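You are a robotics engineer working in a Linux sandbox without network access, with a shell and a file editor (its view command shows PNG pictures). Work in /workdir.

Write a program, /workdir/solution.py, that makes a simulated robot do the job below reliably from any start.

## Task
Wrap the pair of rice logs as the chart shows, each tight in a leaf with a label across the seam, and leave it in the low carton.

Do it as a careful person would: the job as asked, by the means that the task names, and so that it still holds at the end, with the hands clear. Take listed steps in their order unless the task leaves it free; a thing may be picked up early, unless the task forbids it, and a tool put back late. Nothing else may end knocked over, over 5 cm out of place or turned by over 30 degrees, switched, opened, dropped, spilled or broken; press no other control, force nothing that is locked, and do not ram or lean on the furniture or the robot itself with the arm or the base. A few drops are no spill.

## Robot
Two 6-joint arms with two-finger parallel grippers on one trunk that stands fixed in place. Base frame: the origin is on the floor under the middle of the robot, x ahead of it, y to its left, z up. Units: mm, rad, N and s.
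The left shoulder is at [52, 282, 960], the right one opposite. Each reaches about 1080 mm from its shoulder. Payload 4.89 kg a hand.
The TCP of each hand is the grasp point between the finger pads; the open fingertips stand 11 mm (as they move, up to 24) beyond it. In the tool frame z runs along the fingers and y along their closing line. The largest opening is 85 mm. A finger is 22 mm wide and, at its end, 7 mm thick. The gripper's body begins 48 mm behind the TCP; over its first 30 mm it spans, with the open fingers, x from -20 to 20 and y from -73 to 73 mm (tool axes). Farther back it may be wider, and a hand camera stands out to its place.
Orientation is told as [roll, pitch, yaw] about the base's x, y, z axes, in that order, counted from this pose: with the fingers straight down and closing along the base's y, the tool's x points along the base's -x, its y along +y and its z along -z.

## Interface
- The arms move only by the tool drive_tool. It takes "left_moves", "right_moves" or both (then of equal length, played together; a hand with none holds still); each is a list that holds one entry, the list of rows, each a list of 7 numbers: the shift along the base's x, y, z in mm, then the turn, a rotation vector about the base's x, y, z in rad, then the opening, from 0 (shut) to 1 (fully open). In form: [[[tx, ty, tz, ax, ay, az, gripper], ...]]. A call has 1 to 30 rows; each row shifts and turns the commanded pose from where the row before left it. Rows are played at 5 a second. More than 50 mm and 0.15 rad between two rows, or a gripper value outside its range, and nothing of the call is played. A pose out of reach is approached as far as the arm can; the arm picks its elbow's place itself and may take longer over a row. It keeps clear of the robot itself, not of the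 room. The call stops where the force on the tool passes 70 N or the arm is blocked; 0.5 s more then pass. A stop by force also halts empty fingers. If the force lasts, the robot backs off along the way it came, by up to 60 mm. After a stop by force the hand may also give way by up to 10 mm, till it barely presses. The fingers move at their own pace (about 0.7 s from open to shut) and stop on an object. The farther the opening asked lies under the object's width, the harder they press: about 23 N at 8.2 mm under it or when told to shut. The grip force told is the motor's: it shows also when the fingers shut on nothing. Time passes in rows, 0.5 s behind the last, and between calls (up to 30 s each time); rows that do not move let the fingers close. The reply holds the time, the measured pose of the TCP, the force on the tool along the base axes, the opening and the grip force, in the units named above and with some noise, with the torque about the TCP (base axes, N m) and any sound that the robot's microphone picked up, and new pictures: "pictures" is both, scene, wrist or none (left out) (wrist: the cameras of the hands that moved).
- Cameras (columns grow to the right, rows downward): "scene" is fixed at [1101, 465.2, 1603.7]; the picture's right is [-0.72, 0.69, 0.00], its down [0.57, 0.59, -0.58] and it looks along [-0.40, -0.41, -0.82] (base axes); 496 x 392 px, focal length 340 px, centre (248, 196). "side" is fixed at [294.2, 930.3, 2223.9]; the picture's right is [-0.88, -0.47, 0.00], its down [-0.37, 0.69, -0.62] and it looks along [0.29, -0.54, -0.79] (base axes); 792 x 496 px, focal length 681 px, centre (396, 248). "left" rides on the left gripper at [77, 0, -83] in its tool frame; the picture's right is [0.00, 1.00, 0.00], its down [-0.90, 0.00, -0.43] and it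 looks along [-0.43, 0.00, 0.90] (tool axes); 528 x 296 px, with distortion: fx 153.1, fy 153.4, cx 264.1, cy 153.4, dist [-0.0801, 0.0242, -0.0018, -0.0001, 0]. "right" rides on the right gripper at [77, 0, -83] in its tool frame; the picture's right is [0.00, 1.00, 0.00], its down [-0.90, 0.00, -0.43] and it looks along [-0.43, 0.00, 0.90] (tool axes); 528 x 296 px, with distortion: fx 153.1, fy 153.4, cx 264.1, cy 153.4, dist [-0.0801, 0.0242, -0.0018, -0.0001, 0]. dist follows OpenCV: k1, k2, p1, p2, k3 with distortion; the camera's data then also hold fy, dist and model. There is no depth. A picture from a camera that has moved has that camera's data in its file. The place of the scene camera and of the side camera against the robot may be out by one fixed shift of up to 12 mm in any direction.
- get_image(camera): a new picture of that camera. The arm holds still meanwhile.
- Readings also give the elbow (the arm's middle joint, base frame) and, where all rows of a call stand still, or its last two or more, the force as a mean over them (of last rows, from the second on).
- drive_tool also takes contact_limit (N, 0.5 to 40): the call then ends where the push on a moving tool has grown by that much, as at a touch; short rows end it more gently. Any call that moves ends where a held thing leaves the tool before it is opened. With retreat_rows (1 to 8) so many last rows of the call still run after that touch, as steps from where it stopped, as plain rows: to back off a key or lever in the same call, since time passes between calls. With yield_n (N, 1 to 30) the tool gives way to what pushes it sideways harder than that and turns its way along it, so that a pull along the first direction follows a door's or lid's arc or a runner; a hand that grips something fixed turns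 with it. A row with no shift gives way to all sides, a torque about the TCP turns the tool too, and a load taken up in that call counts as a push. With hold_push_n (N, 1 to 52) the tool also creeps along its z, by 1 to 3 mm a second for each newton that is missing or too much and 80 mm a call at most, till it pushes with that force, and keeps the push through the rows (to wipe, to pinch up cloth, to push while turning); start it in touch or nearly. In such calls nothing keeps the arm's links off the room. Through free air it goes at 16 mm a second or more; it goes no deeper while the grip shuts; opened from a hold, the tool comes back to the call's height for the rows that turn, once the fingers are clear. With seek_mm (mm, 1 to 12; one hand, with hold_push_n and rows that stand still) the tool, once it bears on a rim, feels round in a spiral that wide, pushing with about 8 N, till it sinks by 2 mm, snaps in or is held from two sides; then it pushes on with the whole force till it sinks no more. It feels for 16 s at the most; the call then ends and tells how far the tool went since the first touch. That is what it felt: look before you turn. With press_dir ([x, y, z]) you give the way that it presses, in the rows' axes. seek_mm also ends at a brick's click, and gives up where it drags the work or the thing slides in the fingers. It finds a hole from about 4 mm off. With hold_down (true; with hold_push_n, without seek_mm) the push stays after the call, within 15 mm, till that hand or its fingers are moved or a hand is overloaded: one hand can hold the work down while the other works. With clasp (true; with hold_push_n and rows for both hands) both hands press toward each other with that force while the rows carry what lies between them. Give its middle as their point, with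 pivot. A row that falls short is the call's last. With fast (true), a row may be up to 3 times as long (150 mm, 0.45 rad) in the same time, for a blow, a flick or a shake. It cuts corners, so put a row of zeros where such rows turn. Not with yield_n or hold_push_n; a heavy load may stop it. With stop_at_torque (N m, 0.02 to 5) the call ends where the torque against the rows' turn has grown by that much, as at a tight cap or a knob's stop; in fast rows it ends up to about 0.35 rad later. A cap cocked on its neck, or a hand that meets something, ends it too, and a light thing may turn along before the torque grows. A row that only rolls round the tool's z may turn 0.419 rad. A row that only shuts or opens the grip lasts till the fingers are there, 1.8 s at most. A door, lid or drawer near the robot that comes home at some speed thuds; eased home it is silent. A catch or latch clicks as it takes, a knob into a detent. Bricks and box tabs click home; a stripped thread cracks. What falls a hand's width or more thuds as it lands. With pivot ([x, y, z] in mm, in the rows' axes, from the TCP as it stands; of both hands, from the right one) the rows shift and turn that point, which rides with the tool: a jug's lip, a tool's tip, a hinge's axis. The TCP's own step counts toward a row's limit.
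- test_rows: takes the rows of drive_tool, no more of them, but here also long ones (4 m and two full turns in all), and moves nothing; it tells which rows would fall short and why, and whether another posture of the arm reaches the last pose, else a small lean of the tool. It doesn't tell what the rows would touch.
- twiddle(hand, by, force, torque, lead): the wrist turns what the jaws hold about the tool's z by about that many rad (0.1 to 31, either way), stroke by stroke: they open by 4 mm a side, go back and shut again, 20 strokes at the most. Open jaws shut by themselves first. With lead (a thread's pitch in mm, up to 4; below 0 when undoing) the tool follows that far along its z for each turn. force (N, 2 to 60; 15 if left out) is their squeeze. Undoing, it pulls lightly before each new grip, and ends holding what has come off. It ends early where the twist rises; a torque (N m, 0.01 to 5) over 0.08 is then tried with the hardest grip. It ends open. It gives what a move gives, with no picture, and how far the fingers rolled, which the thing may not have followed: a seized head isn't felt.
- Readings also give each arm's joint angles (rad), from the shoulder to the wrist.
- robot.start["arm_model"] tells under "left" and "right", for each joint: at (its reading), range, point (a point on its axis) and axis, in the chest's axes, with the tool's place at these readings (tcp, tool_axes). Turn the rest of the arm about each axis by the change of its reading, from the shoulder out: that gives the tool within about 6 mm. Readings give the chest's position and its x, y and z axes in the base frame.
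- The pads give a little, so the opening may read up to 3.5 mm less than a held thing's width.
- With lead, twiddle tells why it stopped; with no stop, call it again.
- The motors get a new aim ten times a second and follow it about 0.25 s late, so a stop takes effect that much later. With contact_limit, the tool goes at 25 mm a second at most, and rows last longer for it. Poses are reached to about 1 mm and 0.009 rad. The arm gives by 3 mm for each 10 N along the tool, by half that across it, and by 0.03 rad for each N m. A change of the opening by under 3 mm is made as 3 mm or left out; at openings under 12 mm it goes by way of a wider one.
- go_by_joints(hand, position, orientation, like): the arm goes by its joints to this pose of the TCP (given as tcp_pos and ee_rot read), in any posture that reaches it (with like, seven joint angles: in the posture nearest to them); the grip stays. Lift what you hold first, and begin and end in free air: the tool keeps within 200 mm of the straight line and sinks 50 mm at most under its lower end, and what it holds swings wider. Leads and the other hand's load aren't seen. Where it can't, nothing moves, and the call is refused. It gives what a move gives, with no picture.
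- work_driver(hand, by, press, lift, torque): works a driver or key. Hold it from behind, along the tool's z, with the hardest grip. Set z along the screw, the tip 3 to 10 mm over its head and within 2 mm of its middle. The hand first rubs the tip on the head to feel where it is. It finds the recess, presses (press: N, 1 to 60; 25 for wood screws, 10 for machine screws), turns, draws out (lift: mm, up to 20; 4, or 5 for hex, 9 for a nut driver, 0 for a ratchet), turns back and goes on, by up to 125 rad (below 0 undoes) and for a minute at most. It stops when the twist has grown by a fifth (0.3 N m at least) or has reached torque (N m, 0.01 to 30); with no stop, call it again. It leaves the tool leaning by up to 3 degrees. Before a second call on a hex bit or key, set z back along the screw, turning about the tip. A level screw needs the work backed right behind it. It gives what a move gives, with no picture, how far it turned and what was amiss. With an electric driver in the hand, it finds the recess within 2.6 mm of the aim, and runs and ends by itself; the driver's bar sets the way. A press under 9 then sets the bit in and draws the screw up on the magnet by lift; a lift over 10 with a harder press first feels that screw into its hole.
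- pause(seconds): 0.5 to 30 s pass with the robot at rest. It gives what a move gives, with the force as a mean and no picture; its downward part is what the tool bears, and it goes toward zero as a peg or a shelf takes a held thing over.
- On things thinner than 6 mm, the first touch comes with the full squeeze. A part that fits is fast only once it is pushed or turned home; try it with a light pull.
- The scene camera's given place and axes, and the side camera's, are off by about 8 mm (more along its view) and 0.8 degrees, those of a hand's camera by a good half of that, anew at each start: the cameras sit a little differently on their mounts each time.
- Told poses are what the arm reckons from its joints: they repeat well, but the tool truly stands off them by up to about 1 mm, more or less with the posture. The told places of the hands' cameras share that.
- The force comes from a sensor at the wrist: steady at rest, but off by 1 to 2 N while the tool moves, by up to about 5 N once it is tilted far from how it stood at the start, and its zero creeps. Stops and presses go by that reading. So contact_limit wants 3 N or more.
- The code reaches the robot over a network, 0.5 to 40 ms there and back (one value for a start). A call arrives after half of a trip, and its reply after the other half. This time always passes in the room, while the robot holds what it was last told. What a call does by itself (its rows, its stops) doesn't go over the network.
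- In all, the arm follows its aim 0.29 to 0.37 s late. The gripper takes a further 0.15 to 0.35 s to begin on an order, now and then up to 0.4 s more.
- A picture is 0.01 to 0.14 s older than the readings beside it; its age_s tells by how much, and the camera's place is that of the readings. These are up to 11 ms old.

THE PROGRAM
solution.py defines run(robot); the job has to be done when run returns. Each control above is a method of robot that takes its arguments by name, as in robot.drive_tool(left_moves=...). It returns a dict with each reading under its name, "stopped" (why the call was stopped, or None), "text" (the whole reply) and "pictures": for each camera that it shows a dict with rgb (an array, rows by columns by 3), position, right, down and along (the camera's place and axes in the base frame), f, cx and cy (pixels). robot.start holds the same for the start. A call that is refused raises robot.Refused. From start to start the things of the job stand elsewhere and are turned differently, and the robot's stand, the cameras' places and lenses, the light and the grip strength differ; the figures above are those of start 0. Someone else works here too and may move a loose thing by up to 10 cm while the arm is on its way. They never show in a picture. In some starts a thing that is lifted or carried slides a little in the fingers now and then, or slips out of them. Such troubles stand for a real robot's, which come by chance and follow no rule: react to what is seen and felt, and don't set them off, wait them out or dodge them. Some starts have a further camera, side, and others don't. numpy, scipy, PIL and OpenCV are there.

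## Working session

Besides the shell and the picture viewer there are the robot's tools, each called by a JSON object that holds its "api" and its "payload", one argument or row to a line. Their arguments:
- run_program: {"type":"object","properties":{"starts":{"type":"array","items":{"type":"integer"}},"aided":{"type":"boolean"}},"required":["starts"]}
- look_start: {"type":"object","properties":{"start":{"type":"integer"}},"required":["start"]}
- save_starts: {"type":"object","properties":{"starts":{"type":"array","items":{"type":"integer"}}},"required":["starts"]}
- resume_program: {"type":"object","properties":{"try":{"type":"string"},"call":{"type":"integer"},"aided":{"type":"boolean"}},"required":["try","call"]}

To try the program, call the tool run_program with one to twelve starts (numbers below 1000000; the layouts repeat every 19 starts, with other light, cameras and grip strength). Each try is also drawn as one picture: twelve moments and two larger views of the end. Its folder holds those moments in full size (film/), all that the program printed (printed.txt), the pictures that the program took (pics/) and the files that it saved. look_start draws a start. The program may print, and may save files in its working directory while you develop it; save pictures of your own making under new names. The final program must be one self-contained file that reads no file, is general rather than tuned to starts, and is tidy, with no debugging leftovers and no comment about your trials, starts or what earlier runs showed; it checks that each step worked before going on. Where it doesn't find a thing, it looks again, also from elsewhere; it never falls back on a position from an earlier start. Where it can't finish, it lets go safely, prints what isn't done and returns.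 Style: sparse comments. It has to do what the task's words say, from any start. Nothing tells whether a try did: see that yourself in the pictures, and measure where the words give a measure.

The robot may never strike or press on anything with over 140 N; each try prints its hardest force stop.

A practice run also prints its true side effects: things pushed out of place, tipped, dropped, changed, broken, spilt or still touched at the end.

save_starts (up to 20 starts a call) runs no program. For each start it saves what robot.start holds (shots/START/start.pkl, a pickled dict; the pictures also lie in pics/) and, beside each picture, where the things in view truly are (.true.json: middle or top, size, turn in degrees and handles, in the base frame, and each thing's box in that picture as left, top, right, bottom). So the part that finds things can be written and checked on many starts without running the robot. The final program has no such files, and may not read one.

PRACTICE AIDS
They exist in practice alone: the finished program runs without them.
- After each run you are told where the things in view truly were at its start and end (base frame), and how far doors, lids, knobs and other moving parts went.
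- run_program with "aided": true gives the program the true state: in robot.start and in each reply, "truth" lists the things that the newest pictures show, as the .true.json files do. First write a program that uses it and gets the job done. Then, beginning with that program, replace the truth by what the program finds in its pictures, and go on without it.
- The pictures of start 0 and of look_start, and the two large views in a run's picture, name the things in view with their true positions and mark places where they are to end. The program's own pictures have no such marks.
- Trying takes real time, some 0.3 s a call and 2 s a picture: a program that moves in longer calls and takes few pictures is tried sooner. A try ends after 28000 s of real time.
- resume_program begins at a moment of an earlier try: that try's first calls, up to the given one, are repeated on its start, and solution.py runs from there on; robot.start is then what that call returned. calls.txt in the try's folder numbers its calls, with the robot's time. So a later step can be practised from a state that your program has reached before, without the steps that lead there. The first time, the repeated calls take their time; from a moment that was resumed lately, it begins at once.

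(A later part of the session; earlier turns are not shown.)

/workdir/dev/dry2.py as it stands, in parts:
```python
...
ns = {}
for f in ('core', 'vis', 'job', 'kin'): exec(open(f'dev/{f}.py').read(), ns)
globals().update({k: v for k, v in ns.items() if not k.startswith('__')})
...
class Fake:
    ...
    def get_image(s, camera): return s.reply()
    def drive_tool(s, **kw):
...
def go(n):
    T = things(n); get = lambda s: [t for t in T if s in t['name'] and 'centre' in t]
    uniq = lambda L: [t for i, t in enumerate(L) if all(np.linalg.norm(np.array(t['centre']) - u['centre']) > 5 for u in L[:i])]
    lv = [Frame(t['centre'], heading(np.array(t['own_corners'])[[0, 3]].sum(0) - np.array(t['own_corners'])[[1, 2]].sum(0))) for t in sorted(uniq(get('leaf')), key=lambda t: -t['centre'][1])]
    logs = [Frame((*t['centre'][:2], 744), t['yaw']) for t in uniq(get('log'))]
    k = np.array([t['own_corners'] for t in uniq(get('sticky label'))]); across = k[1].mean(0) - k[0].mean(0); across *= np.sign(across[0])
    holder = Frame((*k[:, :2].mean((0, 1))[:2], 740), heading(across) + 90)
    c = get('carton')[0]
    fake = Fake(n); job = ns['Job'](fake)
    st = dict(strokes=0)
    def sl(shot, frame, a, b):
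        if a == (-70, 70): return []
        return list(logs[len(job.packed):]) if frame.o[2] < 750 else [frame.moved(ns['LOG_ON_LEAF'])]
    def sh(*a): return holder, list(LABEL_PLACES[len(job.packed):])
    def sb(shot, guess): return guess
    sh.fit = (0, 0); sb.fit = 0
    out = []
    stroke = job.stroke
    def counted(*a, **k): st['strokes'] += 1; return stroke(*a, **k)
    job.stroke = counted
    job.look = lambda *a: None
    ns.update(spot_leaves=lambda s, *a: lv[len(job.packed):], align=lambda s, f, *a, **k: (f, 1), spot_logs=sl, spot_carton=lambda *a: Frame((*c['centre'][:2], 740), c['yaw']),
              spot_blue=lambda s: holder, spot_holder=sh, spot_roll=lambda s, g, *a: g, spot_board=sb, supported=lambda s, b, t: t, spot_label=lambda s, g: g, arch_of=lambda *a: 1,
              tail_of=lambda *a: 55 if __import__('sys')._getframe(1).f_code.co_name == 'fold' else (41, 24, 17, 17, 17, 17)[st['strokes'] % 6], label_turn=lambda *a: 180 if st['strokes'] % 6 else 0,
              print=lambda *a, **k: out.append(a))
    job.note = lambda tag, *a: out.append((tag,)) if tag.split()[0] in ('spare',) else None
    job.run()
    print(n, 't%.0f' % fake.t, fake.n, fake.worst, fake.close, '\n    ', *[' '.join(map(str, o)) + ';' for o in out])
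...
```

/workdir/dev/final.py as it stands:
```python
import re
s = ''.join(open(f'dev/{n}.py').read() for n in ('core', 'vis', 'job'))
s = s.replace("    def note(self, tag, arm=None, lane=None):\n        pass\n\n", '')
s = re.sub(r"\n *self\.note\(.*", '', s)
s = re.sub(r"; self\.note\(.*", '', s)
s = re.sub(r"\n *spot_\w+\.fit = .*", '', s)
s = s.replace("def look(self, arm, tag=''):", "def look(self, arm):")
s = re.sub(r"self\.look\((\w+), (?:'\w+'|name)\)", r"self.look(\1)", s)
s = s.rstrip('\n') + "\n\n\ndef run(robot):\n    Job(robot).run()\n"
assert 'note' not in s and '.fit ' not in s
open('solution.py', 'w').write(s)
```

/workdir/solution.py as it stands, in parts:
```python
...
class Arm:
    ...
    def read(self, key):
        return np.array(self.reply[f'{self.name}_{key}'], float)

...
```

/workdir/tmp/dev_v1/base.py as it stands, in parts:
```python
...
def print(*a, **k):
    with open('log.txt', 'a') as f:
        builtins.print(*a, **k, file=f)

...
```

```bash
cd /workdir && cat dev/vis.py; cat dev/dbg.py dev/dev.py dev/res2.py; ls; ls tries 2>/dev/null | tail -30
```

```text
# ---------------------------------------------------------------- seeing

ON_BOARD, ON_TABLE = Frame((0, 0, BOARD_Z), 0), Frame((0, 0, TABLE_Z), 0)

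# How far a hand camera may sit off its told place, mm and degrees.
MOUNT_SPREAD = np.array([8.0, 8.0, 8.0, 1.0, 1.0, 1.0])

# Linear mixes of red, green and blue that fall off at a thing's edge.
LEAFY, RICY, BLUISH, BROWNISH = (-1, 1, -0.2), (1, 0, 0), (-1, 0, 0.8), (0.8, 0, -1)


class Shot:
    """A hand camera's picture, balanced so that the table is white."""

    def __init__(self, arm, picture):
        self.arm = arm
        self.position = np.array(picture['position'], float)
        self.axes = Rot.from_matrix(np.column_stack([picture[k] for k in ('right', 'down', 'along')])).as_matrix()
        self.focal = np.array([picture['f'], picture.get('fy', picture['f'])])
        self.centre = np.array([picture['cx'], picture['cy']]) - 0.5
        self.dist = np.array(picture.get('dist', np.zeros(5)), float)
        rgb = picture['rgb'].astype(np.float32)
        pale = rgb[rgb.min(2) > 0.72 * rgb.max(2)]
        self.rgb = rgb / np.median(pale[pale[:, 1] >= np.percentile(pale[:, 1], 70)], 0)

    def camera(self, mount=None):
        mount = self.arm.mount if mount is None else mount
        return self.position + self.axes @ mount[:3], self.axes @ Rot.from_rotvec(mount[3:], degrees=True).as_matrix()

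    def project(self, points, mount=None):
        eye, axes = self.camera(mount)
        c = (points - eye) @ axes
        x, y = np.moveaxis(np.clip(c[..., :2] / np.maximum(c[..., 2:], 1e-3), -4, 4), -1, 0)
        k1, k2, p1, p2, k3 = self.dist
        r2 = x * x + y * y
        gain = 1 + r2 * (k1 + r2 * (k2 + r2 * k3))
        bent = (x * gain + 2 * p1 * x * y + p2 * (r2 + 2 * x * x), y * gain + 2 * p2 * x * y + p1 * (r2 + 2 * y * y))
        return np.stack(bent, -1) * self.focal + self.centre

    def sample(self, pixels):
        """Colours at a two-dimensional array of pixels; NaN outside the picture."""
        return cv2.remap(self.rgb, pixels.astype(np.float32), None, cv2.INTER_LINEAR, borderValue=(np.nan,) * 3)

    def colours(self, points):
        return self.sample(self.project(points))

    def plan(self, frame, a, b, h=0.0):
        """The colours on a level plane at one cell a millimetre, indexed [a, b], and the cells' places."""
        cells = np.stack(np.meshgrid(np.arange(*a), np.arange(*b), [h], indexing='ij'), -1)[:, :, 0]
        return self.colours(frame.world(cells)), cells


def shares(rgb):
    return np.moveaxis(rgb / (rgb.sum(-1, keepdims=True) + 0.05), -1, 0)


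def is_green(rgb):
    r, g, b = shares(rgb)
    return (g - r > 0.035) & (g - b > 0.035)


def is_blue(rgb):
    r, g, b = shares(rgb)
    return (b - r > 0.15) & (b > g)


def is_brown(rgb):
    r, g, b = shares(rgb)
    return (r - b > 0.14) & (r - g > 0.04) & (g > b)


def is_label(rgb):
    r, g, b = shares(rgb)
    return (g - r < 0.015) & (np.abs(r - b) < 0.055) & (rgb[..., 2] > 0.33)


def patches(mask, cells, least, gap=3):
    """The cells of each connected patch of at least so many cells, largest first."""
    kernel = np.ones((gap, gap), np.uint8)
    mask = cv2.morphologyEx(cv2.morphologyEx(mask.astype(np.uint8), cv2.MORPH_CLOSE, kernel), cv2.MORPH_OPEN, kernel)
    _, ids, stats, _ = cv2.connectedComponentsWithStats(mask)
    order = 1 + np.argsort(-stats[1:, cv2.CC_STAT_AREA])
    return [cells[ids == i] for i in order if stats[i, cv2.CC_STAT_AREA] >= least]


def rectangle(patch):
    """Middle, heading of the long side, length and width."""
    middle, (length, width), yaw = cv2.minAreaRect(patch[:, :2].astype(np.float32))
    if width > length:
        length, width, yaw = width, length, yaw + 90
    return np.array(middle), wrap(yaw, 180), length, width


def box(length, width, *heights):
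    return np.array([(a * length / 2, b * width / 2, h) for h in heights for a in (-1, 1) for b in (-1, 1)])


def silhouette(shot, frame, corners):
    """The edges of a convex body's outline, in its own frame, with the inside on their left as the camera sees it."""
    eye, axes = shot.camera()
    c = (frame.world(corners) - eye) @ axes
    ring = corners[cv2.convexHull((c[:, :2] / c[:, 2:] * 1000).astype(np.float32), returnPoints=False)[::-1, 0]]
    return list(zip(ring, np.roll(ring, -1, 0)))


def search(shot, guess, marks, score, reach, turns):
    """The frame near the guess at whose marks the colours score best, and that score."""
    for step in (4, 1):
        shifts = np.stack(np.meshgrid(*[np.arange(-reach, reach + 1, step)] * 2, [0]), -1).reshape(-1, 3) @ guess.axes.T
        tries = []
        for turn in range(-turns, turns + 1, step):
            turned = guess.moved(0, 0, turn)
            scores = score(shot.colours(turned.world(marks(turned)) + shifts[:, None]))
            tries.append((scores.max() - abs(turn) * 1e-4, Frame(guess.o + shifts[scores.argmax()], turned.yaw)))
        best, guess = max(tries, key=lambda pair: pair[0])
        reach = turns = 4
    return guess, best


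def edge_points(shot, frame, edges, mix, span):
    """For points along the edges: the points, the nearby pixels where the mix falls off most, the normals."""
    points, ahead = [], []
    for start, end in edges:
        length = np.linalg.norm(end - start)
        for t in np.arange(2.0, length - 1.9, 2.5):
            points.append(start + (end - start) * t / length)
            ahead.append(start + (end - start) * (t + 1) / length)
    points = np.array(points)
    pixels = shot.project(frame.world(points))
    along = shot.project(frame.world(ahead)) - pixels
    normals = along[:, ::-1] * (-1, 1) / (np.linalg.norm(along, axis=1, keepdims=True) + 1e-9)
    offsets = np.arange(-span - 1.5, span + 1.6, 0.25)
    rgb = shot.sample(pixels[:, None] + offsets[:, None] * normals[:, None])
    profile = np.nan_to_num(rgb) @ np.array(mix, float)
    fall = profile[:, :-8] - profile[:, 8:]
    peak = fall.max(1, keepdims=True)
    near = np.abs(np.arange(fall.shape[1]) - fall.argmax(1)[:, None]) <= 6
    weight = np.maximum(fall - 0.5 * peak, 0) * near + 1e-9
    found = pixels + normals * (weight @ offsets[4:-4] / weight.sum(1))[:, None]
    good = np.isfinite(rgb).all((1, 2)) & (peak[:, 0] > 0.05)
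    return points[good], found[good], normals[good], len(points)


def align(shots, frames, outline, mix, spans=(6, 3, 2), calibrate=False):
    """Fits the frames, and if asked the camera's mount, to the edges. Also tells the share of edge that fits."""
    arm = shots[0].arm
    for span in spans:
        seen = [(shot, i, *edge_points(shot, frame, outline(shot, frame), mix, span))
                for shot in shots for i, frame in enumerate(frames)]
        count = 3 * len(frames)

        def misses(x):
            mount = x[count + 1:] if calibrate else None
            moved = [frame.moved(*x[3 * i:3 * i + 3]) for i, frame in enumerate(frames)]
            out = [((shot.project(moved[i].world(points), mount) - found) * normals).sum(1) + x[count]
                   for shot, i, points, found, normals, _ in seen]
            priors = [x[:count] / 20, x[count:count + 1], x[count + 1:] / MOUNT_SPREAD[:len(x) - count - 1]]
            return np.concatenate(out + priors)

        x = np.r_[np.zeros(count + 1), arm.mount if calibrate else []]
        x = least_squares(misses, x, loss='cauchy', f_scale=span / 4).x
        fitting = np.sum(np.abs(misses(x)[:-len(x)]) < 1.2) / sum(s[-1] for s in seen)
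        frames = [frame.moved(*x[3 * i:3 * i + 3]) for i, frame in enumerate(frames)]
        if calibrate:
            arm.mount = x[count + 1:]
    return frames, fitting


def leaf_outline(shot, frame):
    return silhouette(shot, frame, box(LEAF_LENGTH, LEAF_WIDTH, 0.5))


def spot_leaves(shot, logs=()):
    """Open leaves, each by its middle, from left to right. Logs or glare may hide parts of them."""
    rgb, cells = shot.plan(ON_BOARD, (600, 1050), (-350, 500))
    green, leaves = is_green(rgb), []
    hidden = [(np.abs(log.local(cells)[..., :2]) < (40, 15)).all(-1) for log in logs if abs(log.o[2] - BOARD_Z) < 5]
    for mask, gap in ((np.any([green, *hidden], 0), 5), (green, 5), (green, 25)):
        for patch in patches(mask, np.dstack([cells, green]), 5500, gap):
            middle, yaw, length, width = rectangle(patch[patch[:, 3] > 0])
            leaf = Frame((*middle, BOARD_Z), yaw)
            whole = abs(length - LEAF_LENGTH) < 30 and abs(width - LEAF_WIDTH) < 15
            if whole and all(leaf.distance(other) > 40 for other in leaves):
                leaves.append(leaf)
    return sorted(leaves, key=lambda leaf: -leaf.o[1])


def is_rice(rgb):
    r, g, b = shares(rgb)
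    return (r - b > 0.018) & (g - b > 0.012) & (np.abs(r - g) < 0.03) & (rgb[..., 0] > 0.3)


def prism(radius, length, height, sides=16):
    """A roll that lies across its frame, its axis at the given height."""
    turns = np.arange(0.5, sides) * 360 / sides
    return np.array([(radius * sin(t), b, height + radius * cos(t)) for t in turns for b in (-length / 2, length / 2)])


def log_outline(shot, frame):
    return silhouette(shot, frame, prism(17.3, LOG_LENGTH - 4, LOG_WIDTH / 2, 8))


def spot_logs(shot, frame, a, b):
    """Bare logs within bounds in the frame, each by a frame on its support whose u runs across it."""
    rgb, cells = shot.plan(frame, a, b, LOG_WIDTH / 2 + 2)
    logs = []
    for patch in patches(is_rice(cv2.GaussianBlur(rgb, (0, 0), 1.2)), cells, 650, 5):
        middle, _, length, width = rectangle(patch)
        if 38 < length < 90 and 18 < width < 55:
            yaw = heading(np.linalg.eigh(np.cov(patch[:, :2].T))[1][:, 0])
            logs.append(Frame(frame.at(*middle), wrap(frame.yaw + yaw, 180)))
        elif 2600 < len(patch) < 7000 and length < 140:
            logs.append(one_of_two(shot, Frame(frame.at(*middle), 0)))
    return [log for log in logs if stands_out(shot, log)]


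def one_of_two(shot, guess):
    """One of two logs that lie close together."""
    def marks(frame):
        return np.vstack([spread(silhouette(shot, frame, prism(17 + grow, LOG_LENGTH - 4 + 2 * grow, LOG_WIDTH / 2, 8)), 40)
                          for grow in (-4, 4)])

    def score(rgb):
        pale = ~(is_blue(rgb) | is_green(rgb) | is_brown(rgb))
        return 2 * pale[:, :40].mean(1) - pale[:, 40:].mean(1)

    return search(shot, guess, marks, score, 36, 88)[0]


def stands_out(shot, log):
    """Whether the log is pale on something coloured, or else clearly yellower than the bare table round it."""
    inside, around = shot.colours(log.world([spread(silhouette(shot, log, prism(radius, length, LOG_WIDTH / 2, 8)), 40)
                                             for radius, length in ((8, 34), (25, LOG_LENGTH + 16))]))
    if np.mean(is_blue(around) | is_green(around) | is_brown(around)) > 0.5:
        return is_rice(inside).mean() > 0.5
    yellow = [np.median(shares(rgb)[1] - shares(rgb)[2]) for rgb in (inside, around)]
    return is_rice(inside).mean() > 0.75 and is_rice(around).mean() < 0.15 and yellow[0] > yellow[1] + 0.02


def on_board(board, points, margin=0.0):
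    return (np.abs(board.local(points)[..., :2]) < np.array(BOARD) / 2 - margin).all(-1)


def supported(shot, board, thing):
    """Slides a log or roll along the line of sight until it lies on the board, or else as low as the tray."""
    eye, middle = shot.camera()[0], thing.at(0, 0, ROLL_RADIUS)
    for z in (BOARD_Z, TRAY_Z):
        place = eye + (middle - eye) * (z + ROLL_RADIUS - eye[2]) / (middle[2] - eye[2]) - ROLL_RADIUS * UP
        if on_board(board, place):
            break
    return Frame(place, thing.yaw)


def spot_board(shot, guess):
    (board,), fitting = align([shot], [guess], lambda shot, frame: silhouette(shot, frame, box(*BOARD, 0, TABLE_Z - BOARD_Z)),
                              BROWNISH, (12, 6, 3, 2))
    spot_board.fit = fitting
    return board if fitting > 0.5 else None


def carton_outline(shot, frame):
    return silhouette(shot, frame, box(*CARTON[:2], 0, CARTON[2]))


def spot_carton(shot, board):
    """The carton, by a frame on the table whose u runs along it."""
    rgb, cells = shot.plan(ON_TABLE, (560, 1000), (-560, 200), CARTON[2] - 5)
    for patch in patches(is_brown(rgb) & ~on_board(board, cells, -15), cells, 14000, 9):
        middle, yaw, length, width = rectangle(patch)
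        if abs(length - CARTON[0]) < 35 and abs(width - CARTON[1]) < 35:
            fits = [align([shot], [Frame((*middle, TABLE_Z), yaw + turn)], carton_outline, BROWNISH, (9, 5, 2))
                    for turn in (0, 90)]
            (carton,), fitting = max(fits, key=lambda fit: fit[1])
            spot_carton.fit = [f[1] for f in fits]
            if fitting > 0.5:
                return carton


def on_plate(s, b):
    """A point so far down the labels' slope, in the holder's frame, whose origin is under the labels' tops."""
    return np.array([s * cos(LABEL_SLOPE), b, LABEL_TOP - s * sin(LABEL_SLOPE)])


def holder_outline(places):
    ring = [(75, PLATE_HALF), (PLATE_EDGE, PLATE_HALF)]
    for b in places:
        near, far = b + LABEL_WIDTH / 2, b - LABEL_WIDTH / 2
        ring += [(PLATE_EDGE, near), (LABEL_LENGTH, near), (LABEL_LENGTH, far), (PLATE_EDGE, far)]
    ring = [on_plate(*p) for p in ring + [(PLATE_EDGE, -PLATE_HALF), (75, -PLATE_HALF)]]
    return lambda shot, frame: list(zip(ring, ring[1:]))


def spot_blue(shot):
    """The label holder's rough place, from its dark blue."""
    rgb, cells = shot.plan(ON_TABLE, (720, 1250), (-600, 150), 45)
    found = patches(is_blue(rgb) & (rgb[..., 1] < 0.56 * rgb[..., 2]), cells, 3000, 7)
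    return Frame((*found[0].mean(0)[:2], TABLE_Z), 70).moved(-69, -35) if found else None


def spot_holder(shot, guess):
    """The holder's frame and the places on it that still have a label."""
    blue = [on_plate(s, b) for s in (45, 56, 71) for b in (-58, -48, -7, 7, 48, 58)]
    blue += [on_plate(71, b) for b in (-27, 27)] + [(a, 55, 10) for a in (70, 105, 140)] + [(143, 25, 10)]
    clear = [on_plate(s, b) for s in (20, 35) for b in (-58, -48, -7, 7, 48, 58)] + [on_plate(48, -71)]
    clear += [(a, 78, 5) for a in (90, 115, 140)] + [(168, b, 5) for b in (-20, 20, 50)]
    feet = np.array([[on_plate(s, b + off) for s in (46, 56) for off in (-9, 0, 9)] for b in LABEL_PLACES])

    def score(hits):
        bare = hits[:, -12:].reshape(-1, 2, 6).sum(2)
        body = hits[:, :len(blue)].sum(1) - hits[:, len(blue):-12].sum(1)
        return body - bare.min(1) - np.minimum(bare.max(1), 7 - bare.max(1))

    marks = np.vstack([blue, clear, *feet])
    holder, _ = search(shot, guess, lambda frame: marks, lambda rgb: score(is_blue(rgb)), 48, 48)
    places = [b for b, n in zip(LABEL_PLACES, is_blue(shot.colours(holder.world(feet))).sum(1)) if n < 3]
    (holder,), fitting = align([shot], [holder], holder_outline(places), BLUISH, (4, 3, 2))
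    return (holder, places) if fitting > 0.55 and places else None


def rear_outline(shot, frame, grow=0.0):
    """A roll's outline without its front, where the leaf's tail may lie."""
    edges = silhouette(shot, frame, prism(ROLL_RADIUS + grow, LEAF_WIDTH + 2 * grow, 17.8))
    return [(p, q) for p, q in edges if p[0] + q[0] < 1.2 * ROLL_RADIUS]


def roll_outline(shot, frame):
    return silhouette(shot, frame, prism(ROLL_RADIUS + 0.3, LEAF_WIDTH, 17.8))


def spread(edges, count):
    """So many points, evenly along the edges."""
    starts, ends = np.array(edges).swapaxes(0, 1)
    lengths = np.linalg.norm(ends - starts, axis=1)
    along = (np.arange(count) + 0.5) / count * lengths.sum()
    i = np.searchsorted(lengths.cumsum(), along)
    return ends[i] + (starts - ends)[i] * ((lengths.cumsum()[i] - along) / lengths[i])[:, None]


def spot_roll(shot, guess, reach=28, turns=16):
    """The roll near the guess, by a frame on its support whose u runs across it."""
    def marks(frame):
        return np.vstack([spread(rear_outline(shot, frame, grow), 30) for grow in (-3.5, 3.5)])

    def score(rgb):
        green = is_green(rgb)
        return green[:, :30].mean(1) - green[:, 30:].mean(1)

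    roll, best = search(shot, guess, marks, score, reach, turns)
    outline = rear_outline if tail_of(shot, roll) > 21 else roll_outline
    (roll,), fitting = align([shot], [roll], outline, LEAFY, (5, 3, 2))
    spot_roll.fit = best, fitting
    return roll if best > 0.55 and best + fitting > 1.0 else None


def spot_loose_roll(shot, board, packed):
    """A roll anywhere in view, other than the packed ones."""
    rgb, cells = shot.plan(ON_BOARD, (520, 975), (-560, 650), 8)
    green = is_green(rgb)
    for other in packed:
        green &= (np.abs(other.local(ON_BOARD.world(cells))[..., :2]) > (27, 48)).any(-1)
    for patch in patches(green, cells, 400, 5):
        if rectangle(patch)[2] < 115:
            guess = supported(shot, board, Frame((*patch.mean(0)[:2], BOARD_Z - 10), -90))
            roll = spot_roll(shot, guess, 32, 88)
            if roll and all(roll.distance(other) > 32 for other in packed):
                return roll


def tail_of(shot, roll):
    """How far the leaf reaches ahead of the roll's middle."""
    rgb = shot.plan(roll, (12, 90), (-29, -17))[0]
    return 12 + np.argmax(np.r_[0, np.cumsum(np.mean(rgb[..., 1] > rgb[..., 0], 1) - 0.5)])


def label_turn(shot, roll):
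    """How many degrees the label's middle has gone past the roll's top; 180 if no label shows."""
    a, _, h = roll.local(shot.camera()[0])
    turns = np.arange(-57, 58, 3) + round(heading((h - ROLL_RADIUS, a)))
    across = (-27, -23, 23, 27, *range(-8, 9, 2))
    ring = [[(ROLL_RADIUS * sin(t), b, ROLL_RADIUS * (1 + cos(t))) for b in across] for t in turns]
    blue = shot.colours(roll.world(ring))[..., 2]
    pale = np.median(blue[:, 4:], 1) > 1.6 * np.median(blue[:, :4], 1)
    middles = np.arange(-180, 180)
    covered = np.abs(wrap(turns - middles[:, None])) < LABEL_ARC / 2
    best = np.argmax((covered == pale).sum(1) - np.abs(middles) / 1000)
    return middles[best] if covered[best].sum() >= 3 else 180


def label_outline(shot, frame):
    ring = np.array([(25, 14, 1.5), (0, 14, 0.3), (0, -14, 0.3), (25, -14, 1.5)], float)
    return list(zip(ring, ring[1:]))


def spot_label(shot, guess):
    """The free end of the label that lies on the board near the guess."""
    marks = np.array([(a, b, 0.5) for a in (3, 12, 22) for b in (-11, 0, 11)]
                     + [(-3, b, 0) for b in (-10, 0, 10)] + [(a, b, 0) for a in (3, 12, 22) for b in (-17, 17)])

    def score(rgb):
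        pale = is_label(rgb)
        return pale[:, :9].mean(1) - pale[:, 9:].mean(1)

    label, best = search(shot, guess, lambda frame: marks, score, 16, 20)
    (label,), fitting = align([shot], [label], label_outline, (0, 0, 1), (4, 3, 2))
    spot_label.fit = best, fitting
    return label if best > 0.7 and fitting > 0.5 else None


def arch_of(shot, fold):
    """How high the leaf stands over the folded log, from its rim on the side away from the camera."""
    rim = [[(a, LEAF_WIDTH / 2, LOG_WIDTH + h) for a in (-4, 0, 4)] for h in np.arange(-6, 18, 0.5)]
    return np.argmax(np.r_[0, np.cumsum(is_green(shot.colours(fold.world(rim))).any(1) - 0.5)]) / 2 - 6

import builtins
def print(*a, **k):
    with open('log.txt', 'a') as f:
        builtins.print(*a, **k, file=f)

def truth(r, name):
    return [t for t in r.get('truth', []) if name in t['name'] and 'centre' in t]

import json
np.set_printoptions(precision=1, suppress=True, linewidth=200)
_path = Arm.path
def traced(self, way, *a, **k):
    import inspect
    stop = None
    try:
        _path(self, way, *a, **k)
    except Stopped as e:
        stop = str(e); raise
    finally:
        p, R = self.measured()
        with open('trace.txt', 'a') as f:
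            f.write(json.dumps([self.name, [s.function for s in inspect.stack()[1:4]], self.reply['t'], way[-1][0].round(1).tolist(), (p - way[-1][0]).round(1).tolist(),
                                Rot.from_matrix(R @ way[-1][1].T).as_rotvec(degrees=True).round(1).tolist(), self.read('ft_force').tolist(), self.width, float(self.read('gripper_force')), stop]) + '\n')
Arm.path = traced
class DevJob(Job):
    last = {}
    def look(self, arm, tag=''):
        self.last = r = self.robot.get_image(camera=arm.name)
        with open('shots.txt', 'a') as f:
            f.write(json.dumps([tag, arm.name, arm.mount.tolist(), [t for t in r.get('truth', []) if 'centre' in t], getattr(self, 'lane', None) and [*self.lane.o, self.lane.yaw],
                                arm.reply['t'], list(map(float, r['pictures'][arm.name]['position'])), self.state()]) + '\n')
        return Shot(arm, r['pictures'][arm.name])
    def state(self):
        def lit(v):
            if isinstance(v, Frame): return 'Frame(%s, %r)' % (v.o.tolist(), float(v.yaw))
            if isinstance(v, dict): return '{%s}' % ', '.join('%r: %s' % (k, lit(x)) for k, x in v.items())
            if isinstance(v, list): return '[%s]' % ', '.join(map(lit, v))
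            return repr(v.item() if hasattr(v, 'item') else v)
        return lit({k: v for k, v in vars(self).items() if k not in ('robot', 'left', 'right', 'last')})
    def note(self, tag, arm=None, g=None):
        s = tag
        if tag == 'roll':
            roll, shot, g = arm, g, self.lane
            s += ' %s yaw %.1f tail %d turn %d fit %.2f %.2f' % (g.local(roll.o)[:2], roll.yaw - g.yaw, tail_of(shot, roll), label_turn(shot, roll), *spot_roll.fit)
        elif tag == 'laid':
            label, g = arm, self.lane
            s += ' %s fit %.2f %.2f' % (label and (g.local(label.o)[:2], round(label.yaw - g.yaw, 1)), *spot_label.fit)
        elif arm:
            s += ' t%.0f Fz%.0f w%.1f g%.0f' % (arm.reply['t'], arm.read('ft_force')[2], arm.width, arm.read('gripper_force'))
        if g is None or 'truth' not in self.robot.start:
            return print(s)
        if tag in ('fold', 'drawn', 'landed', 'hung', 'trouble'):
            self.look(arm or self.left, 'dbg')
        r = self.last
        f = lambda c, d: '(%.0f/%.0f h%.0f b%.0f)' % (g.local(c)[0], g.local(d)[0], (g.local(c)[2] + g.local(d)[2]) / 2, (g.local(c)[1] + g.local(d)[1]) / 2)
        many = tag.startswith('packed')
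        near = lambda name: [t for t in sorted(truth(r, name), key=lambda t: np.linalg.norm(np.array(t['centre']) - g.at(10)))[:1 + many] if np.linalg.norm(np.array(t['centre']) - g.o) < 150]
        s += ' |'
        for t in near('leaf'):
            c = t['own_corners']
            s += ' in' + f(c[1], c[2]) + ' out' + f(c[0], c[3]) + ' top %.0f' % (t['top_z'] - g.o[2])
        for t in near('log'):
            s += ' log(%.0f %.0f h%.0f)' % tuple(g.local(t['centre'])) + ' box %.0f' % (t['foot_top_z'][1] - t['foot_top_z'][0])
        for t in near('sticky label'):
            c = t['own_corners']
            s += ' label' + f(c[0], c[1]) + f(c[2], c[3])
        print(s)

def run(robot):
    try:
        DevJob(robot).run()
    except Exception:
        import traceback
        print(traceback.format_exc()[-700:])
# usage: res2.py RUN START body.py : resume script for a try of the final build
import subprocess
exec(open('dev/state.py').read())
arms, st = state(f'runs/{sys.argv[1]}_start{sys.argv[2]}')
lit = lambda v: 'Frame(%s, %r)' % (v.o.tolist(), float(v.yaw)) if isinstance(v, Frame) else repr(v)
head = f'''
def run(robot):
    job = DevJob(robot); left, right = job.left, job.right
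    left.mount, right.mount = np.array({arms['left'].mount.tolist()}), np.array({arms['right'].mount.tolist()})
''' + ''.join(f'    job.{k} = {lit(v)}\n' for k, v in st.items()) + '''    for arm in (left, right):
        if arm.holding: arm.opening = 33.3
'''
open('tmp/d.py', 'w').write(open('dev/dev.py').read() + head + ''.join('    ' + l for l in open(sys.argv[3])))
subprocess.run(['dev/mk.sh', 'tmp/d.py'])
__pycache__
dev
pics
runs
shots
solution.py
start0
tmp
```

```bash
cd /workdir && sed -i 's/self\\.look\\((\\w+), (?:/self\\.look\\(([\\w.]+), (?:/' dev/final.py && grep -n "look" dev/final.py && python3 dev/final.py && grep -n "self.look(" solution.py && python3 - <<'E'
s=open('dev/dry2.py').read()
s=s.replace("for f in ('core', 'vis', 'job', 'kin'): exec(open(f'dev/{f}.py').read(), ns)","for f in ('solution.py', 'dev/kin.py'): exec(open(f).read(), ns)")
s=s.replace("    job.look = lambda *a: None\n","    ns['Shot'] = lambda arm, picture: None\n")
open('dev/dry3.py','w').write(s)
E
python3 dev/dry3.py 0 16 2>&1 | tail; ls runs/059_start396; cat runs/059_start396/calls.txt | cut -c1-150 | sed -n 1,150p
```

```text
7:s = s.replace("def look(self, arm, tag=''):", "def look(self, arm):")
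8:s = re.sub(r"self\.look\(([\w.]+), (?:'\w+'|name)\)", r"self.look(\1)", s)
778:            found = spot(self.look(arm))
788:            shots.append(self.look(arm))
807:        self.calibrate(right, self.look(right), leaves)
973:        shot = self.look(arm)
1119:                ahead = label_turn(self.look(self.left), roll)
1146:        there = pose(aim(self.look(arm)) if aim else goal, lean)
0 t400 236 (17, 'right', ['travel', 'carry', 'pack']) (154, 'right', ['grip', 'put_label', 'make_roll']) 
     Both rolls are wrapped, labelled and in the carton.;
16 t414 241 (0, 'left', ['travel', 'park', 'carry']) (154, 'left', ['turn', 'put_label', 'make_roll']) 
     Both rolls are wrapped, labelled and in the carton.;
calls.txt
film
film.png
pics
printed.txt
solution.py
1 1.5 s drive_tool
2 3.0 s drive_tool
3 3.0 s get_image
4 6.2 s drive_tool
5 6.2 s get_image
6 9.2 s drive_tool
7 9.2 s get_image
8 12.3 s drive_tool
9 12.3 s get_image
10 18.7 s drive_tool
11 20.7 s drive_tool
12 20.7 s get_image
13 25.9 s drive_tool
14 25.9 s get_image
15 29.0 s drive_tool
16 29.0 s get_image
17 32.0 s drive_tool
18 32.0 s get_image
19 35.6 s drive_tool
20 35.6 s get_image
21 36.6 s drive_tool
22 36.6 s get_image
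23 37.5 s drive_tool
24 39.4 s drive_tool
25 39.4 s get_image
26 40.3 s drive_tool
27 41.3 s drive_tool
28 41.3 s get_image
29 44.0 s drive_tool
30 46.7 s drive_tool
31 46.7 s get_image
32 49.1 s drive_tool
33 49.1 s get_image
34 50.6 s drive_tool
35 52.8 s drive_tool
36 55.4 s drive_tool
37 56.6 s drive_tool
38 57.8 s drive_tool
39 58.6 s drive_tool
40 60.6 s drive_tool
41 61.4 s drive_tool
42 62.5 s drive_tool
43 63.7 s drive_tool
44 64.9 s drive_tool
45 66.3 s drive_tool
46 66.3 s get_image
47 71.4 s drive_tool
48 75.8 s drive_tool
49 77.0 s drive_tool
50 79.0 s drive_tool
51 81.0 s drive_tool
52 83.8 s drive_tool
53 85.0 s drive_tool
54 85.0 s get_image
55 86.9 s drive_tool
56 93.5 s drive_tool
57 94.9 s drive_tool
58 100.3 s drive_tool
59 102.7 s drive_tool
60 104.5 s drive_tool
61 106.2 s drive_tool
62 108.6 s drive_tool
63 110.4 s drive_tool
64 110.4 s get_image
65 112.3 s drive_tool
66 114.5 s drive_tool
67 115.7 s drive_tool
68 118.5 s drive_tool
69 119.3 s drive_tool
70 121.4 s drive_tool
71 122.6 s drive_tool
72 124.6 s drive_tool
73 124.6 s get_image
74 125.5 s drive_tool
75 128.1 s drive_tool
76 128.1 s get_image
77 130.9 s drive_tool
78 131.9 s drive_tool
79 133.3 s drive_tool
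80 134.5 s drive_tool
81 136.9 s drive_tool
82 143.5 s drive_tool
83 145.8 s drive_tool
84 148.8 s drive_tool
85 149.6 s drive_tool
86 149.6 s get_image
87 151.3 s drive_tool
88 153.5 s drive_tool
89 154.7 s drive_tool
90 157.3 s drive_tool
91 160.8 s drive_tool
92 161.8 s drive_tool
93 162.6 s drive_tool
94 163.8 s drive_tool
95 166.6 s drive_tool
96 167.8 s drive_tool
97 168.8 s drive_tool
98 170.0 s drive_tool
99 171.1 s drive_tool
100 177.7 s drive_tool
101 178.7 s drive_tool
102 180.3 s drive_tool
103 180.3 s get_image
104 182.4 s drive_tool
105 184.6 s drive_tool
106 186.0 s drive_tool
107 188.3 s drive_tool
108 189.5 s drive_tool
109 190.8 s drive_tool
110 192.2 s drive_tool
111 192.2 s get_image
112 194.3 s drive_tool
113 196.5 s drive_tool
114 197.5 s drive_tool
115 200.1 s drive_tool
116 201.3 s drive_tool
117 202.6 s drive_tool
118 204.0 s drive_tool
119 204.0 s get_image
120 206.1 s drive_tool
121 208.3 s drive_tool
122 209.5 s drive_tool
123 212.1 s drive_tool
124 213.3 s drive_tool
125 214.6 s drive_tool
126 216.2 s drive_tool
127 216.2 s get_image
128 218.4 s drive_tool
129 220.6 s drive_tool
130 221.8 s drive_tool
131 223.8 s drive_tool
132 225.0 s drive_tool
133 226.2 s drive_tool
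134 227.7 s drive_tool
135 227.7 s get_image
136 229.8 s drive_tool
137 232.0 s drive_tool
138 233.2 s drive_tool
139 235.2 s drive_tool
140 236.4 s drive_tool
141 237.6 s drive_tool
142 239.2 s drive_tool
143 239.2 s get_image
144 240.7 s drive_tool
```

```bash
cd /workdir && cp solution.py tmp/final_c.py && printf 'def run(robot):\n    pass\n' > solution.py
```

```text
(no output)
```

{"api": "resume_program", "payload": {
  "try": "059_start396",
  "call": 64
}}

```text
start 396: the program ran to its end; ended at 110 s after 0 calls; force stops 0; side effects: wr rice broken; picture: runs/060_start396/film.png
truly, at the start (base frame, mm): low carton top [786.0, -337.0, 744.0], turned -80.0 degrees; long banana leaf middle [816.0, 67.0, 765.0], its own corners [[893.0, 112.0, 765.0], [730.0, 92.0, 765.0], [738.0, 23.0, 765.0], [902.0, 43.0, 765.0]], 100% lying open; long banana leaf middle [831.0, -52.0, 765.0], its own corners [[908.0, -7.0, 765.0], [744.0, -27.0, 765.0], [753.0, -97.0, 765.0], [917.0, -76.0, 765.0]], 100% lying open; sticky rice log middle [845.0, 281.0, 760.0], turned 3.0 degrees; sticky rice log middle [915.0, 285.0, 760.0], turned 3.0 degrees; sticky label middle [933.0, -334.0, 834.0], its own corners [[919.0, -352.0, 858.0], [947.0, -353.0, 858.0], [947.0, -315.0, 809.0], [919.0, -315.0, 809.0]], 71% lying open; sticky label middle [987.0, -334.0, 834.0], its own corners [[973.0, -353.0, 858.0], [1001.0, -353.0, 858.0], [1001.0, -315.0, 809.0], [973.0, -315.0, 809.0]], 71% lying open; low carton middle [786.0, -337.0, 760.0], turned -80.0 degrees; small blue tray middle [880.0, 283.0, 745.0], turned -87.0 degrees; wrapping board middle [851.0, 11.0, 752.0], turned -83.0 degrees; label holder middle [960.0, -265.0, 791.0], turned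 0.0 degrees
truly, at the end (base frame, mm): low carton top [786.0, -337.0, 744.0], turned -80.0 degrees; long banana leaf middle [832.0, 81.0, 778.0], its own corners [[857.0, 39.0, 765.0], [866.0, 78.0, 766.0], [803.0, 110.0, 766.0], [792.0, 65.0, 766.0]], 37% lying open; long banana leaf middle [831.0, -52.0, 765.0], its own corners [[908.0, -7.0, 765.0], [744.0, -27.0, 765.0], [753.0, -96.0, 765.0], [917.0, -76.0, 765.0]], 100% lying open; sticky rice log middle [833.0, 82.0, 782.0], turned -118.0 degrees; sticky rice log middle [915.0, 285.0, 760.0], turned 3.0 degrees; sticky label middle [933.0, -334.0, 834.0], its own corners [[919.0, -352.0, 858.0], [947.0, -353.0, 858.0], [947.0, -315.0, 809.0], [919.0, -315.0, 809.0]], 71% lying open; sticky label middle [987.0, -334.0, 834.0], its own corners [[973.0, -353.0, 858.0], [1001.0, -353.0, 858.0], [1001.0, -315.0, 809.0], [973.0, -315.0, 809.0]], 71% lying open; wrapping board middle [851.0, 11.0, 752.0], turned -83.0 degrees; small blue tray middle [880.0, 283.0, 745.0], turned -87.0 degrees; low carton middle [786.0, -337.0, 760.0], turned -80.0 degrees; wrapping chart middle [1171.0, 37.0, 873.0], turned -90.0 degrees; label holder middle [960.0, -265.0, 791.0], turned 0.0 degrees
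```

{"api": "resume_program", "payload": {
  "try": "059_start396",
  "call": 46
}}

```text
start 396: the program ran to its end; ended at 66 s after 0 calls; force stops 0; side effects: wr rice broken; picture: runs/061_start396/film.png
truly, at the start (base frame, mm): low carton top [786.0, -337.0, 744.0], turned -80.0 degrees; long banana leaf middle [816.0, 67.0, 765.0], its own corners [[893.0, 112.0, 765.0], [730.0, 92.0, 765.0], [738.0, 23.0, 765.0], [902.0, 43.0, 765.0]], 100% lying open; long banana leaf middle [831.0, -52.0, 765.0], its own corners [[908.0, -7.0, 765.0], [744.0, -27.0, 765.0], [753.0, -97.0, 765.0], [917.0, -76.0, 765.0]], 100% lying open; sticky rice log middle [845.0, 281.0, 760.0], turned 3.0 degrees; sticky rice log middle [915.0, 285.0, 760.0], turned 3.0 degrees; sticky label middle [933.0, -334.0, 834.0], its own corners [[919.0, -352.0, 858.0], [947.0, -353.0, 858.0], [947.0, -315.0, 809.0], [919.0, -315.0, 809.0]], 71% lying open; sticky label middle [987.0, -334.0, 834.0], its own corners [[973.0, -353.0, 858.0], [1001.0, -353.0, 858.0], [1001.0, -315.0, 809.0], [973.0, -315.0, 809.0]], 71% lying open; low carton middle [786.0, -337.0, 760.0], turned -80.0 degrees; small blue tray middle [880.0, 283.0, 745.0], turned -87.0 degrees; wrapping board middle [851.0, 11.0, 752.0], turned -83.0 degrees; label holder middle [960.0, -265.0, 791.0], turned 0.0 degrees
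truly, at the end (base frame, mm): low carton top [786.0, -337.0, 744.0], turned -80.0 degrees; long banana leaf middle [816.0, 67.0, 765.0], its own corners [[893.0, 112.0, 765.0], [730.0, 92.0, 765.0], [738.0, 23.0, 765.0], [902.0, 43.0, 765.0]], 100% lying open; long banana leaf middle [831.0, -52.0, 765.0], its own corners [[908.0, -7.0, 765.0], [744.0, -27.0, 765.0], [753.0, -97.0, 765.0], [917.0, -76.0, 765.0]], 100% lying open; sticky rice log middle [844.0, 69.0, 782.0], turned 7.0 degrees; sticky rice log middle [915.0, 285.0, 760.0], turned 3.0 degrees; sticky label middle [933.0, -334.0, 834.0], its own corners [[919.0, -352.0, 858.0], [947.0, -353.0, 858.0], [947.0, -315.0, 809.0], [919.0, -315.0, 809.0]], 71% lying open; sticky label middle [987.0, -334.0, 834.0], its own corners [[973.0, -353.0, 858.0], [1001.0, -353.0, 858.0], [1001.0, -315.0, 809.0], [973.0, -315.0, 809.0]], 71% lying open; wrapping board middle [851.0, 11.0, 752.0], turned -83.0 degrees; small blue tray middle [880.0, 283.0, 745.0], turned -87.0 degrees; low carton middle [786.0, -337.0, 760.0], turned -80.0 degrees; wrapping chart middle [1171.0, 37.0, 873.0], turned -90.0 degrees; label holder middle [960.0, -265.0, 791.0], turned 0.0 degrees
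```

```bash
cd /workdir && printf 'def run(robot):\n    print({k: v for k, v in robot.start.items() if k.startswith("left_") and "joint" not in k}, robot.start["stopped"], robot.start["text"][:300])\n' > solution.py; for s in 380 383 384 385 388 389 391 393 396 397 400 406; do echo -n "$s: "; sed -n 30,47p runs/059_start$s/calls.txt | awk '{d=$2-p; p=$2; printf "%s%s ", ($4=="get_image"?"img":sprintf("%.1f",d)), ""}'; echo; done
```

```text
380: img 1.6 2.2 2.1 0.9 2.2 1.1 1.0 1.3 1.2 1.1 img 4.9 4.4 1.3 2.1 2.0 2.9 
383: img 1.5 2.2 1.4 0.9 3.1 1.8 1.1 1.2 1.2 1.0 img 4.7 4.5 1.2 2.2 2.0 2.8 
384: img 1.0 img 1.5 2.2 1.5 0.8 1.9 0.8 1.1 1.2 1.9 1.0 img 4.9 4.5 1.2 2.0 
385: img 1.5 2.2 2.1 0.8 2.3 0.8 1.0 1.2 1.8 1.1 img 4.8 4.4 1.2 2.6 2.0 2.9 
388: img 1.4 2.2 2.3 0.8 2.2 0.8 1.0 1.2 1.2 1.0 img 4.7 4.4 1.2 2.0 2.0 2.8 
389: img 1.6 2.3 2.1 0.9 2.2 1.1 1.1 1.5 1.9 1.1 img 4.8 4.4 1.3 2.1 2.1 2.8 
391: img 1.5 2.3 1.5 0.8 3.0 1.8 1.0 1.3 1.2 0.9 img 4.8 4.4 1.3 2.1 2.0 2.9 
393: img 1.5 2.2 2.0 0.8 3.1 1.9 1.3 1.2 1.3 1.2 img 5.1 4.4 1.2 2.6 2.0 2.9 
396: 46.7 img 2.4 img 1.5 2.2 2.6 1.2 1.2 0.8 2.0 0.8 1.1 1.2 1.2 1.4 img 5.1 
397: img 1.6 2.3 1.4 0.9 2.2 0.9 1.0 1.3 1.3 1.0 img 5.1 4.5 1.3 2.0 2.1 2.8 
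400: img 1.5 2.3 1.8 0.9 2.9 1.9 1.1 1.2 1.2 1.1 img 4.6 3.4 img 3.1 4.4 1.3 
406: 50.6 img 3.4 img 1.6 2.3 2.2 0.9 2.2 0.9 1.1 1.2 1.3 0.9 img 4.9 4.5 1.3 
```

{"api": "resume_program", "payload": {
  "try": "059_start396",
  "call": 37
}}

```text
start 396: the program ran to its end; ended at 57 s after 0 calls; force stops 0; side effects: wr rice broken; picture: runs/062_start396/film.png
truly, at the start (base frame, mm): low carton top [786.0, -337.0, 744.0], turned -80.0 degrees; long banana leaf middle [816.0, 67.0, 765.0], its own corners [[893.0, 112.0, 765.0], [730.0, 92.0, 765.0], [738.0, 23.0, 765.0], [902.0, 43.0, 765.0]], 100% lying open; long banana leaf middle [831.0, -52.0, 765.0], its own corners [[908.0, -7.0, 765.0], [744.0, -27.0, 765.0], [753.0, -97.0, 765.0], [917.0, -76.0, 765.0]], 100% lying open; sticky rice log middle [845.0, 281.0, 760.0], turned 3.0 degrees; sticky rice log middle [915.0, 285.0, 760.0], turned 3.0 degrees; sticky label middle [933.0, -334.0, 834.0], its own corners [[919.0, -352.0, 858.0], [947.0, -353.0, 858.0], [947.0, -315.0, 809.0], [919.0, -315.0, 809.0]], 71% lying open; sticky label middle [987.0, -334.0, 834.0], its own corners [[973.0, -353.0, 858.0], [1001.0, -353.0, 858.0], [1001.0, -315.0, 809.0], [973.0, -315.0, 809.0]], 71% lying open; low carton middle [786.0, -337.0, 760.0], turned -80.0 degrees; small blue tray middle [880.0, 283.0, 745.0], turned -87.0 degrees; wrapping board middle [851.0, 11.0, 752.0], turned -83.0 degrees; label holder middle [960.0, -265.0, 791.0], turned 0.0 degrees
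truly, at the end (base frame, mm): low carton top [786.0, -337.0, 744.0], turned -80.0 degrees; long banana leaf middle [816.0, 67.0, 765.0], its own corners [[893.0, 112.0, 765.0], [730.0, 92.0, 765.0], [738.0, 23.0, 765.0], [902.0, 43.0, 765.0]], 100% lying open; long banana leaf middle [831.0, -52.0, 765.0], its own corners [[908.0, -7.0, 765.0], [744.0, -27.0, 765.0], [753.0, -97.0, 765.0], [917.0, -76.0, 765.0]], 100% lying open; sticky rice log middle [844.0, 283.0, 760.0], turned 4.0 degrees; sticky rice log middle [915.0, 285.0, 760.0], turned 3.0 degrees; sticky label middle [933.0, -334.0, 834.0], its own corners [[919.0, -352.0, 858.0], [947.0, -353.0, 858.0], [947.0, -315.0, 809.0], [919.0, -315.0, 809.0]], 71% lying open; sticky label middle [987.0, -334.0, 834.0], its own corners [[973.0, -353.0, 858.0], [1001.0, -353.0, 858.0], [1001.0, -315.0, 809.0], [973.0, -315.0, 809.0]], 71% lying open; small blue tray middle [880.0, 284.0, 745.0], turned -87.0 degrees; wrapping board middle [851.0, 11.0, 752.0], turned -83.0 degrees; low carton middle [786.0, -337.0, 760.0], turned -80.0 degrees; wrapping chart middle [1171.0, 37.0, 873.0], turned -90.0 degrees
{'left_tcp_pos': [845.4, 283.3, 768.1], 'left_ee_rot': [-0.003, 0.0, 0.08], 'left_ft_force': [0.7, -0.3, 0.5], 'left_mean force': [0.47, -0.11, 0.27], 'left_torque': [0.06, 0.1, 0.01], 'left_gripper_width': 62.7, 'left_gripper_force': 0.0, 'left_elbow': [406.1, 412.1, 1207.0]} None t: 56.6
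left_tcp_pos: [845.4, 283.3, 768.1]
left_ee_rot: [-0.003, 0.0, 0.08]
left_ft_force: [0.7, -0.3, 0.5]
left_mean force: [0.47, -0.11, 0.27]
left_torque: [0.06, 0.1, 0.01]
left_gripper_width: 62.7
left_gripper_force: 0.0
left_joint angles: [0.002, 0.951, 0.0, 1.143, 2.096, 1.567, 0.082]
left_el
```

```bash
cd /workdir && cat > solution.py <<'E'
def run(robot):
    def show(r): print(r['t'], r['left_tcp_pos'], r['left_ee_rot'], r['left_ft_force'], r['left_torque'], r['left_gripper_width'], r['left_gripper_force'], r['stopped'])
    show(robot.start)
    robot.get_image(camera='left')
    show(robot.drive_tool(left_moves=[[[0,0,0,0,0,0,52.8/85]]]))
    robot.get_image(camera='left')
    for i in range(3): show(robot.pause(seconds=0.5))
E
grep -n "log" runs/0[0-9][0-9]_start*/log.txt | grep -E "log t[0-9]" | awk '{print $(NF-1), $NF}' | sort | uniq -c | sort -k2 | awk '{printf "%s %s x%s; ", $2,$3,$1}'
```

```text
w50.8 g5 x1; w51.2 g23 x1; w52.4 g22 x1; w53.2 g12 x1; w54.8 g2 x1; w55.2 g7 x2; w55.2 g8 x2; w55.2 g9 x1; w55.3 g9 x1; w55.4 g6 x3; w55.4 g8 x1; w55.5 g5 x2; w55.5 g6 x1; w55.5 g7 x2; w55.5 g7] x1; w55.5 g8 x4; w55.5 g9 x3; w55.6 g6 x2; w55.6 g7 x11; w55.6 g8 x2; w55.6 g8] x1; w55.6 g9 x3; w55.7 g10 x1; w55.7 g11 x1; w55.7 g5 x1; w55.7 g6 x2; w55.7 g7 x3; w55.7 g8 x2; w55.8 g7 x1; w55.9 g5 x2; w55.9 g6 x2; w55.9 g7 x4; w56.0 g4 x2; w56.0 g5 x7; w56.0 g6 x3; w56.0 g7 x1; w56.1 g5 x1; w56.1 g5] x1; w56.1 g6 x6; w56.1 g6] x1; w56.1 g8 x2; w56.2 g5 x4; w56.2 g5] x1; w56.3 g4 x2; w56.4 g4 x4; w56.4 g5 x3; w56.4 g6 x5; w56.4 g8 x1; w56.5 g5 x4; w56.5 g5] x1; w56.5 g6 x1; w56.7 g4 x1; 
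```

{"api": "resume_program", "payload": {
  "try": "059_start396",
  "call": 35
}}

```text
start 396: the program ran to its end; ended at 57 s after 6 calls; force stops 0; side effects: wr rice is still touched; picture: runs/063_start396/film.png
truly, at the start (base frame, mm): low carton top [786.0, -337.0, 744.0], turned -80.0 degrees; long banana leaf middle [816.0, 67.0, 765.0], its own corners [[893.0, 112.0, 765.0], [730.0, 92.0, 765.0], [738.0, 23.0, 765.0], [902.0, 43.0, 765.0]], 100% lying open; long banana leaf middle [831.0, -52.0, 765.0], its own corners [[908.0, -7.0, 765.0], [744.0, -27.0, 765.0], [753.0, -97.0, 765.0], [917.0, -76.0, 765.0]], 100% lying open; sticky rice log middle [845.0, 281.0, 760.0], turned 3.0 degrees; sticky rice log middle [915.0, 285.0, 760.0], turned 3.0 degrees; sticky label middle [933.0, -334.0, 834.0], its own corners [[919.0, -352.0, 858.0], [947.0, -353.0, 858.0], [947.0, -315.0, 809.0], [919.0, -315.0, 809.0]], 71% lying open; sticky label middle [987.0, -334.0, 834.0], its own corners [[973.0, -353.0, 858.0], [1001.0, -353.0, 858.0], [1001.0, -315.0, 809.0], [973.0, -315.0, 809.0]], 71% lying open; low carton middle [786.0, -337.0, 760.0], turned -80.0 degrees; small blue tray middle [880.0, 283.0, 745.0], turned -87.0 degrees; wrapping board middle [851.0, 11.0, 752.0], turned -83.0 degrees; label holder middle [960.0, -265.0, 791.0], turned 0.0 degrees
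truly, at the end (base frame, mm): low carton top [786.0, -337.0, 744.0], turned -80.0 degrees; long banana leaf middle [816.0, 67.0, 765.0], its own corners [[893.0, 112.0, 765.0], [730.0, 92.0, 765.0], [738.0, 23.0, 765.0], [902.0, 43.0, 765.0]], 100% lying open; long banana leaf middle [831.0, -52.0, 765.0], its own corners [[908.0, -7.0, 765.0], [744.0, -27.0, 765.0], [753.0, -97.0, 765.0], [917.0, -76.0, 765.0]], 100% lying open; sticky rice log middle [844.0, 283.0, 760.0], turned 4.0 degrees; sticky rice log middle [915.0, 285.0, 760.0], turned 3.0 degrees; sticky label middle [933.0, -334.0, 834.0], its own corners [[919.0, -352.0, 858.0], [947.0, -353.0, 858.0], [947.0, -315.0, 809.0], [919.0, -315.0, 809.0]], 71% lying open; sticky label middle [987.0, -334.0, 834.0], its own corners [[973.0, -353.0, 858.0], [1001.0, -353.0, 858.0], [1001.0, -315.0, 809.0], [973.0, -315.0, 809.0]], 71% lying open; small blue tray middle [880.0, 284.0, 745.0], turned -87.0 degrees; wrapping board middle [851.0, 11.0, 752.0], turned -83.0 degrees; low carton middle [786.0, -337.0, 760.0], turned -80.0 degrees; wrapping chart middle [1171.0, 37.0, 873.0], turned -90.0 degrees
52.8 [845.5, 283.5, 768.6] [-0.003, 0.0, 0.08] [0.1, -0.2, 0.3] [0.02, 0.03, 0.01] 72.3 0.0 None
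54.5 [845.3, 283.2, 769.3] [-0.003, 0.0, 0.08] [-0.4, 0.0, 2.8] [-0.02, 0.03, 0.02] 55.1 10.4 None
55.5 [845.3, 283.2, 769.3] [-0.003, 0.0, 0.08] [-0.3, -0.3, 2.7] [0.03, 0.06, 0.0] 55.1 10.7 None
56.5 [845.4, 283.2, 769.3] [-0.003, 0.0, 0.08] [-0.3, -0.1, 2.7] [0.02, 0.05, 0.02] 55.1 10.6 None
57.5 [845.4, 283.2, 769.3] [-0.003, 0.0, 0.08] [0.0, -0.2, 2.9] [0.02, 0.06, 0.01] 55.1 11.1 None
```

```bash
cd /workdir && cat > solution.py <<'E'
def run(robot):
    def show(r): print(r['t'], r['left_tcp_pos'], r['left_ee_rot'], r['left_ft_force'], r['left_torque'], r['left_gripper_width'], r['left_gripper_force'], r['stopped'])
    show(robot.start)
    print(robot.start['text'][-400:])
    robot.get_image(camera='left')
E
grep -E "log t[0-9]" runs/0[0-9][0-9]_start*/log.txt | grep -E "w5[0-4]"
```

```text
runs/032_start308/log.txt:log t109 Fz1 w54.8 g2
runs/034_start314/log.txt:log t57 Fz3 w51.2 g23
runs/034_start314/log.txt:log t107 Fz1 w50.8 g5
runs/034_start314/log.txt:log t336 Fz3 w53.2 g12
runs/034_start318/log.txt:log t54 Fz4 w52.4 g22
```

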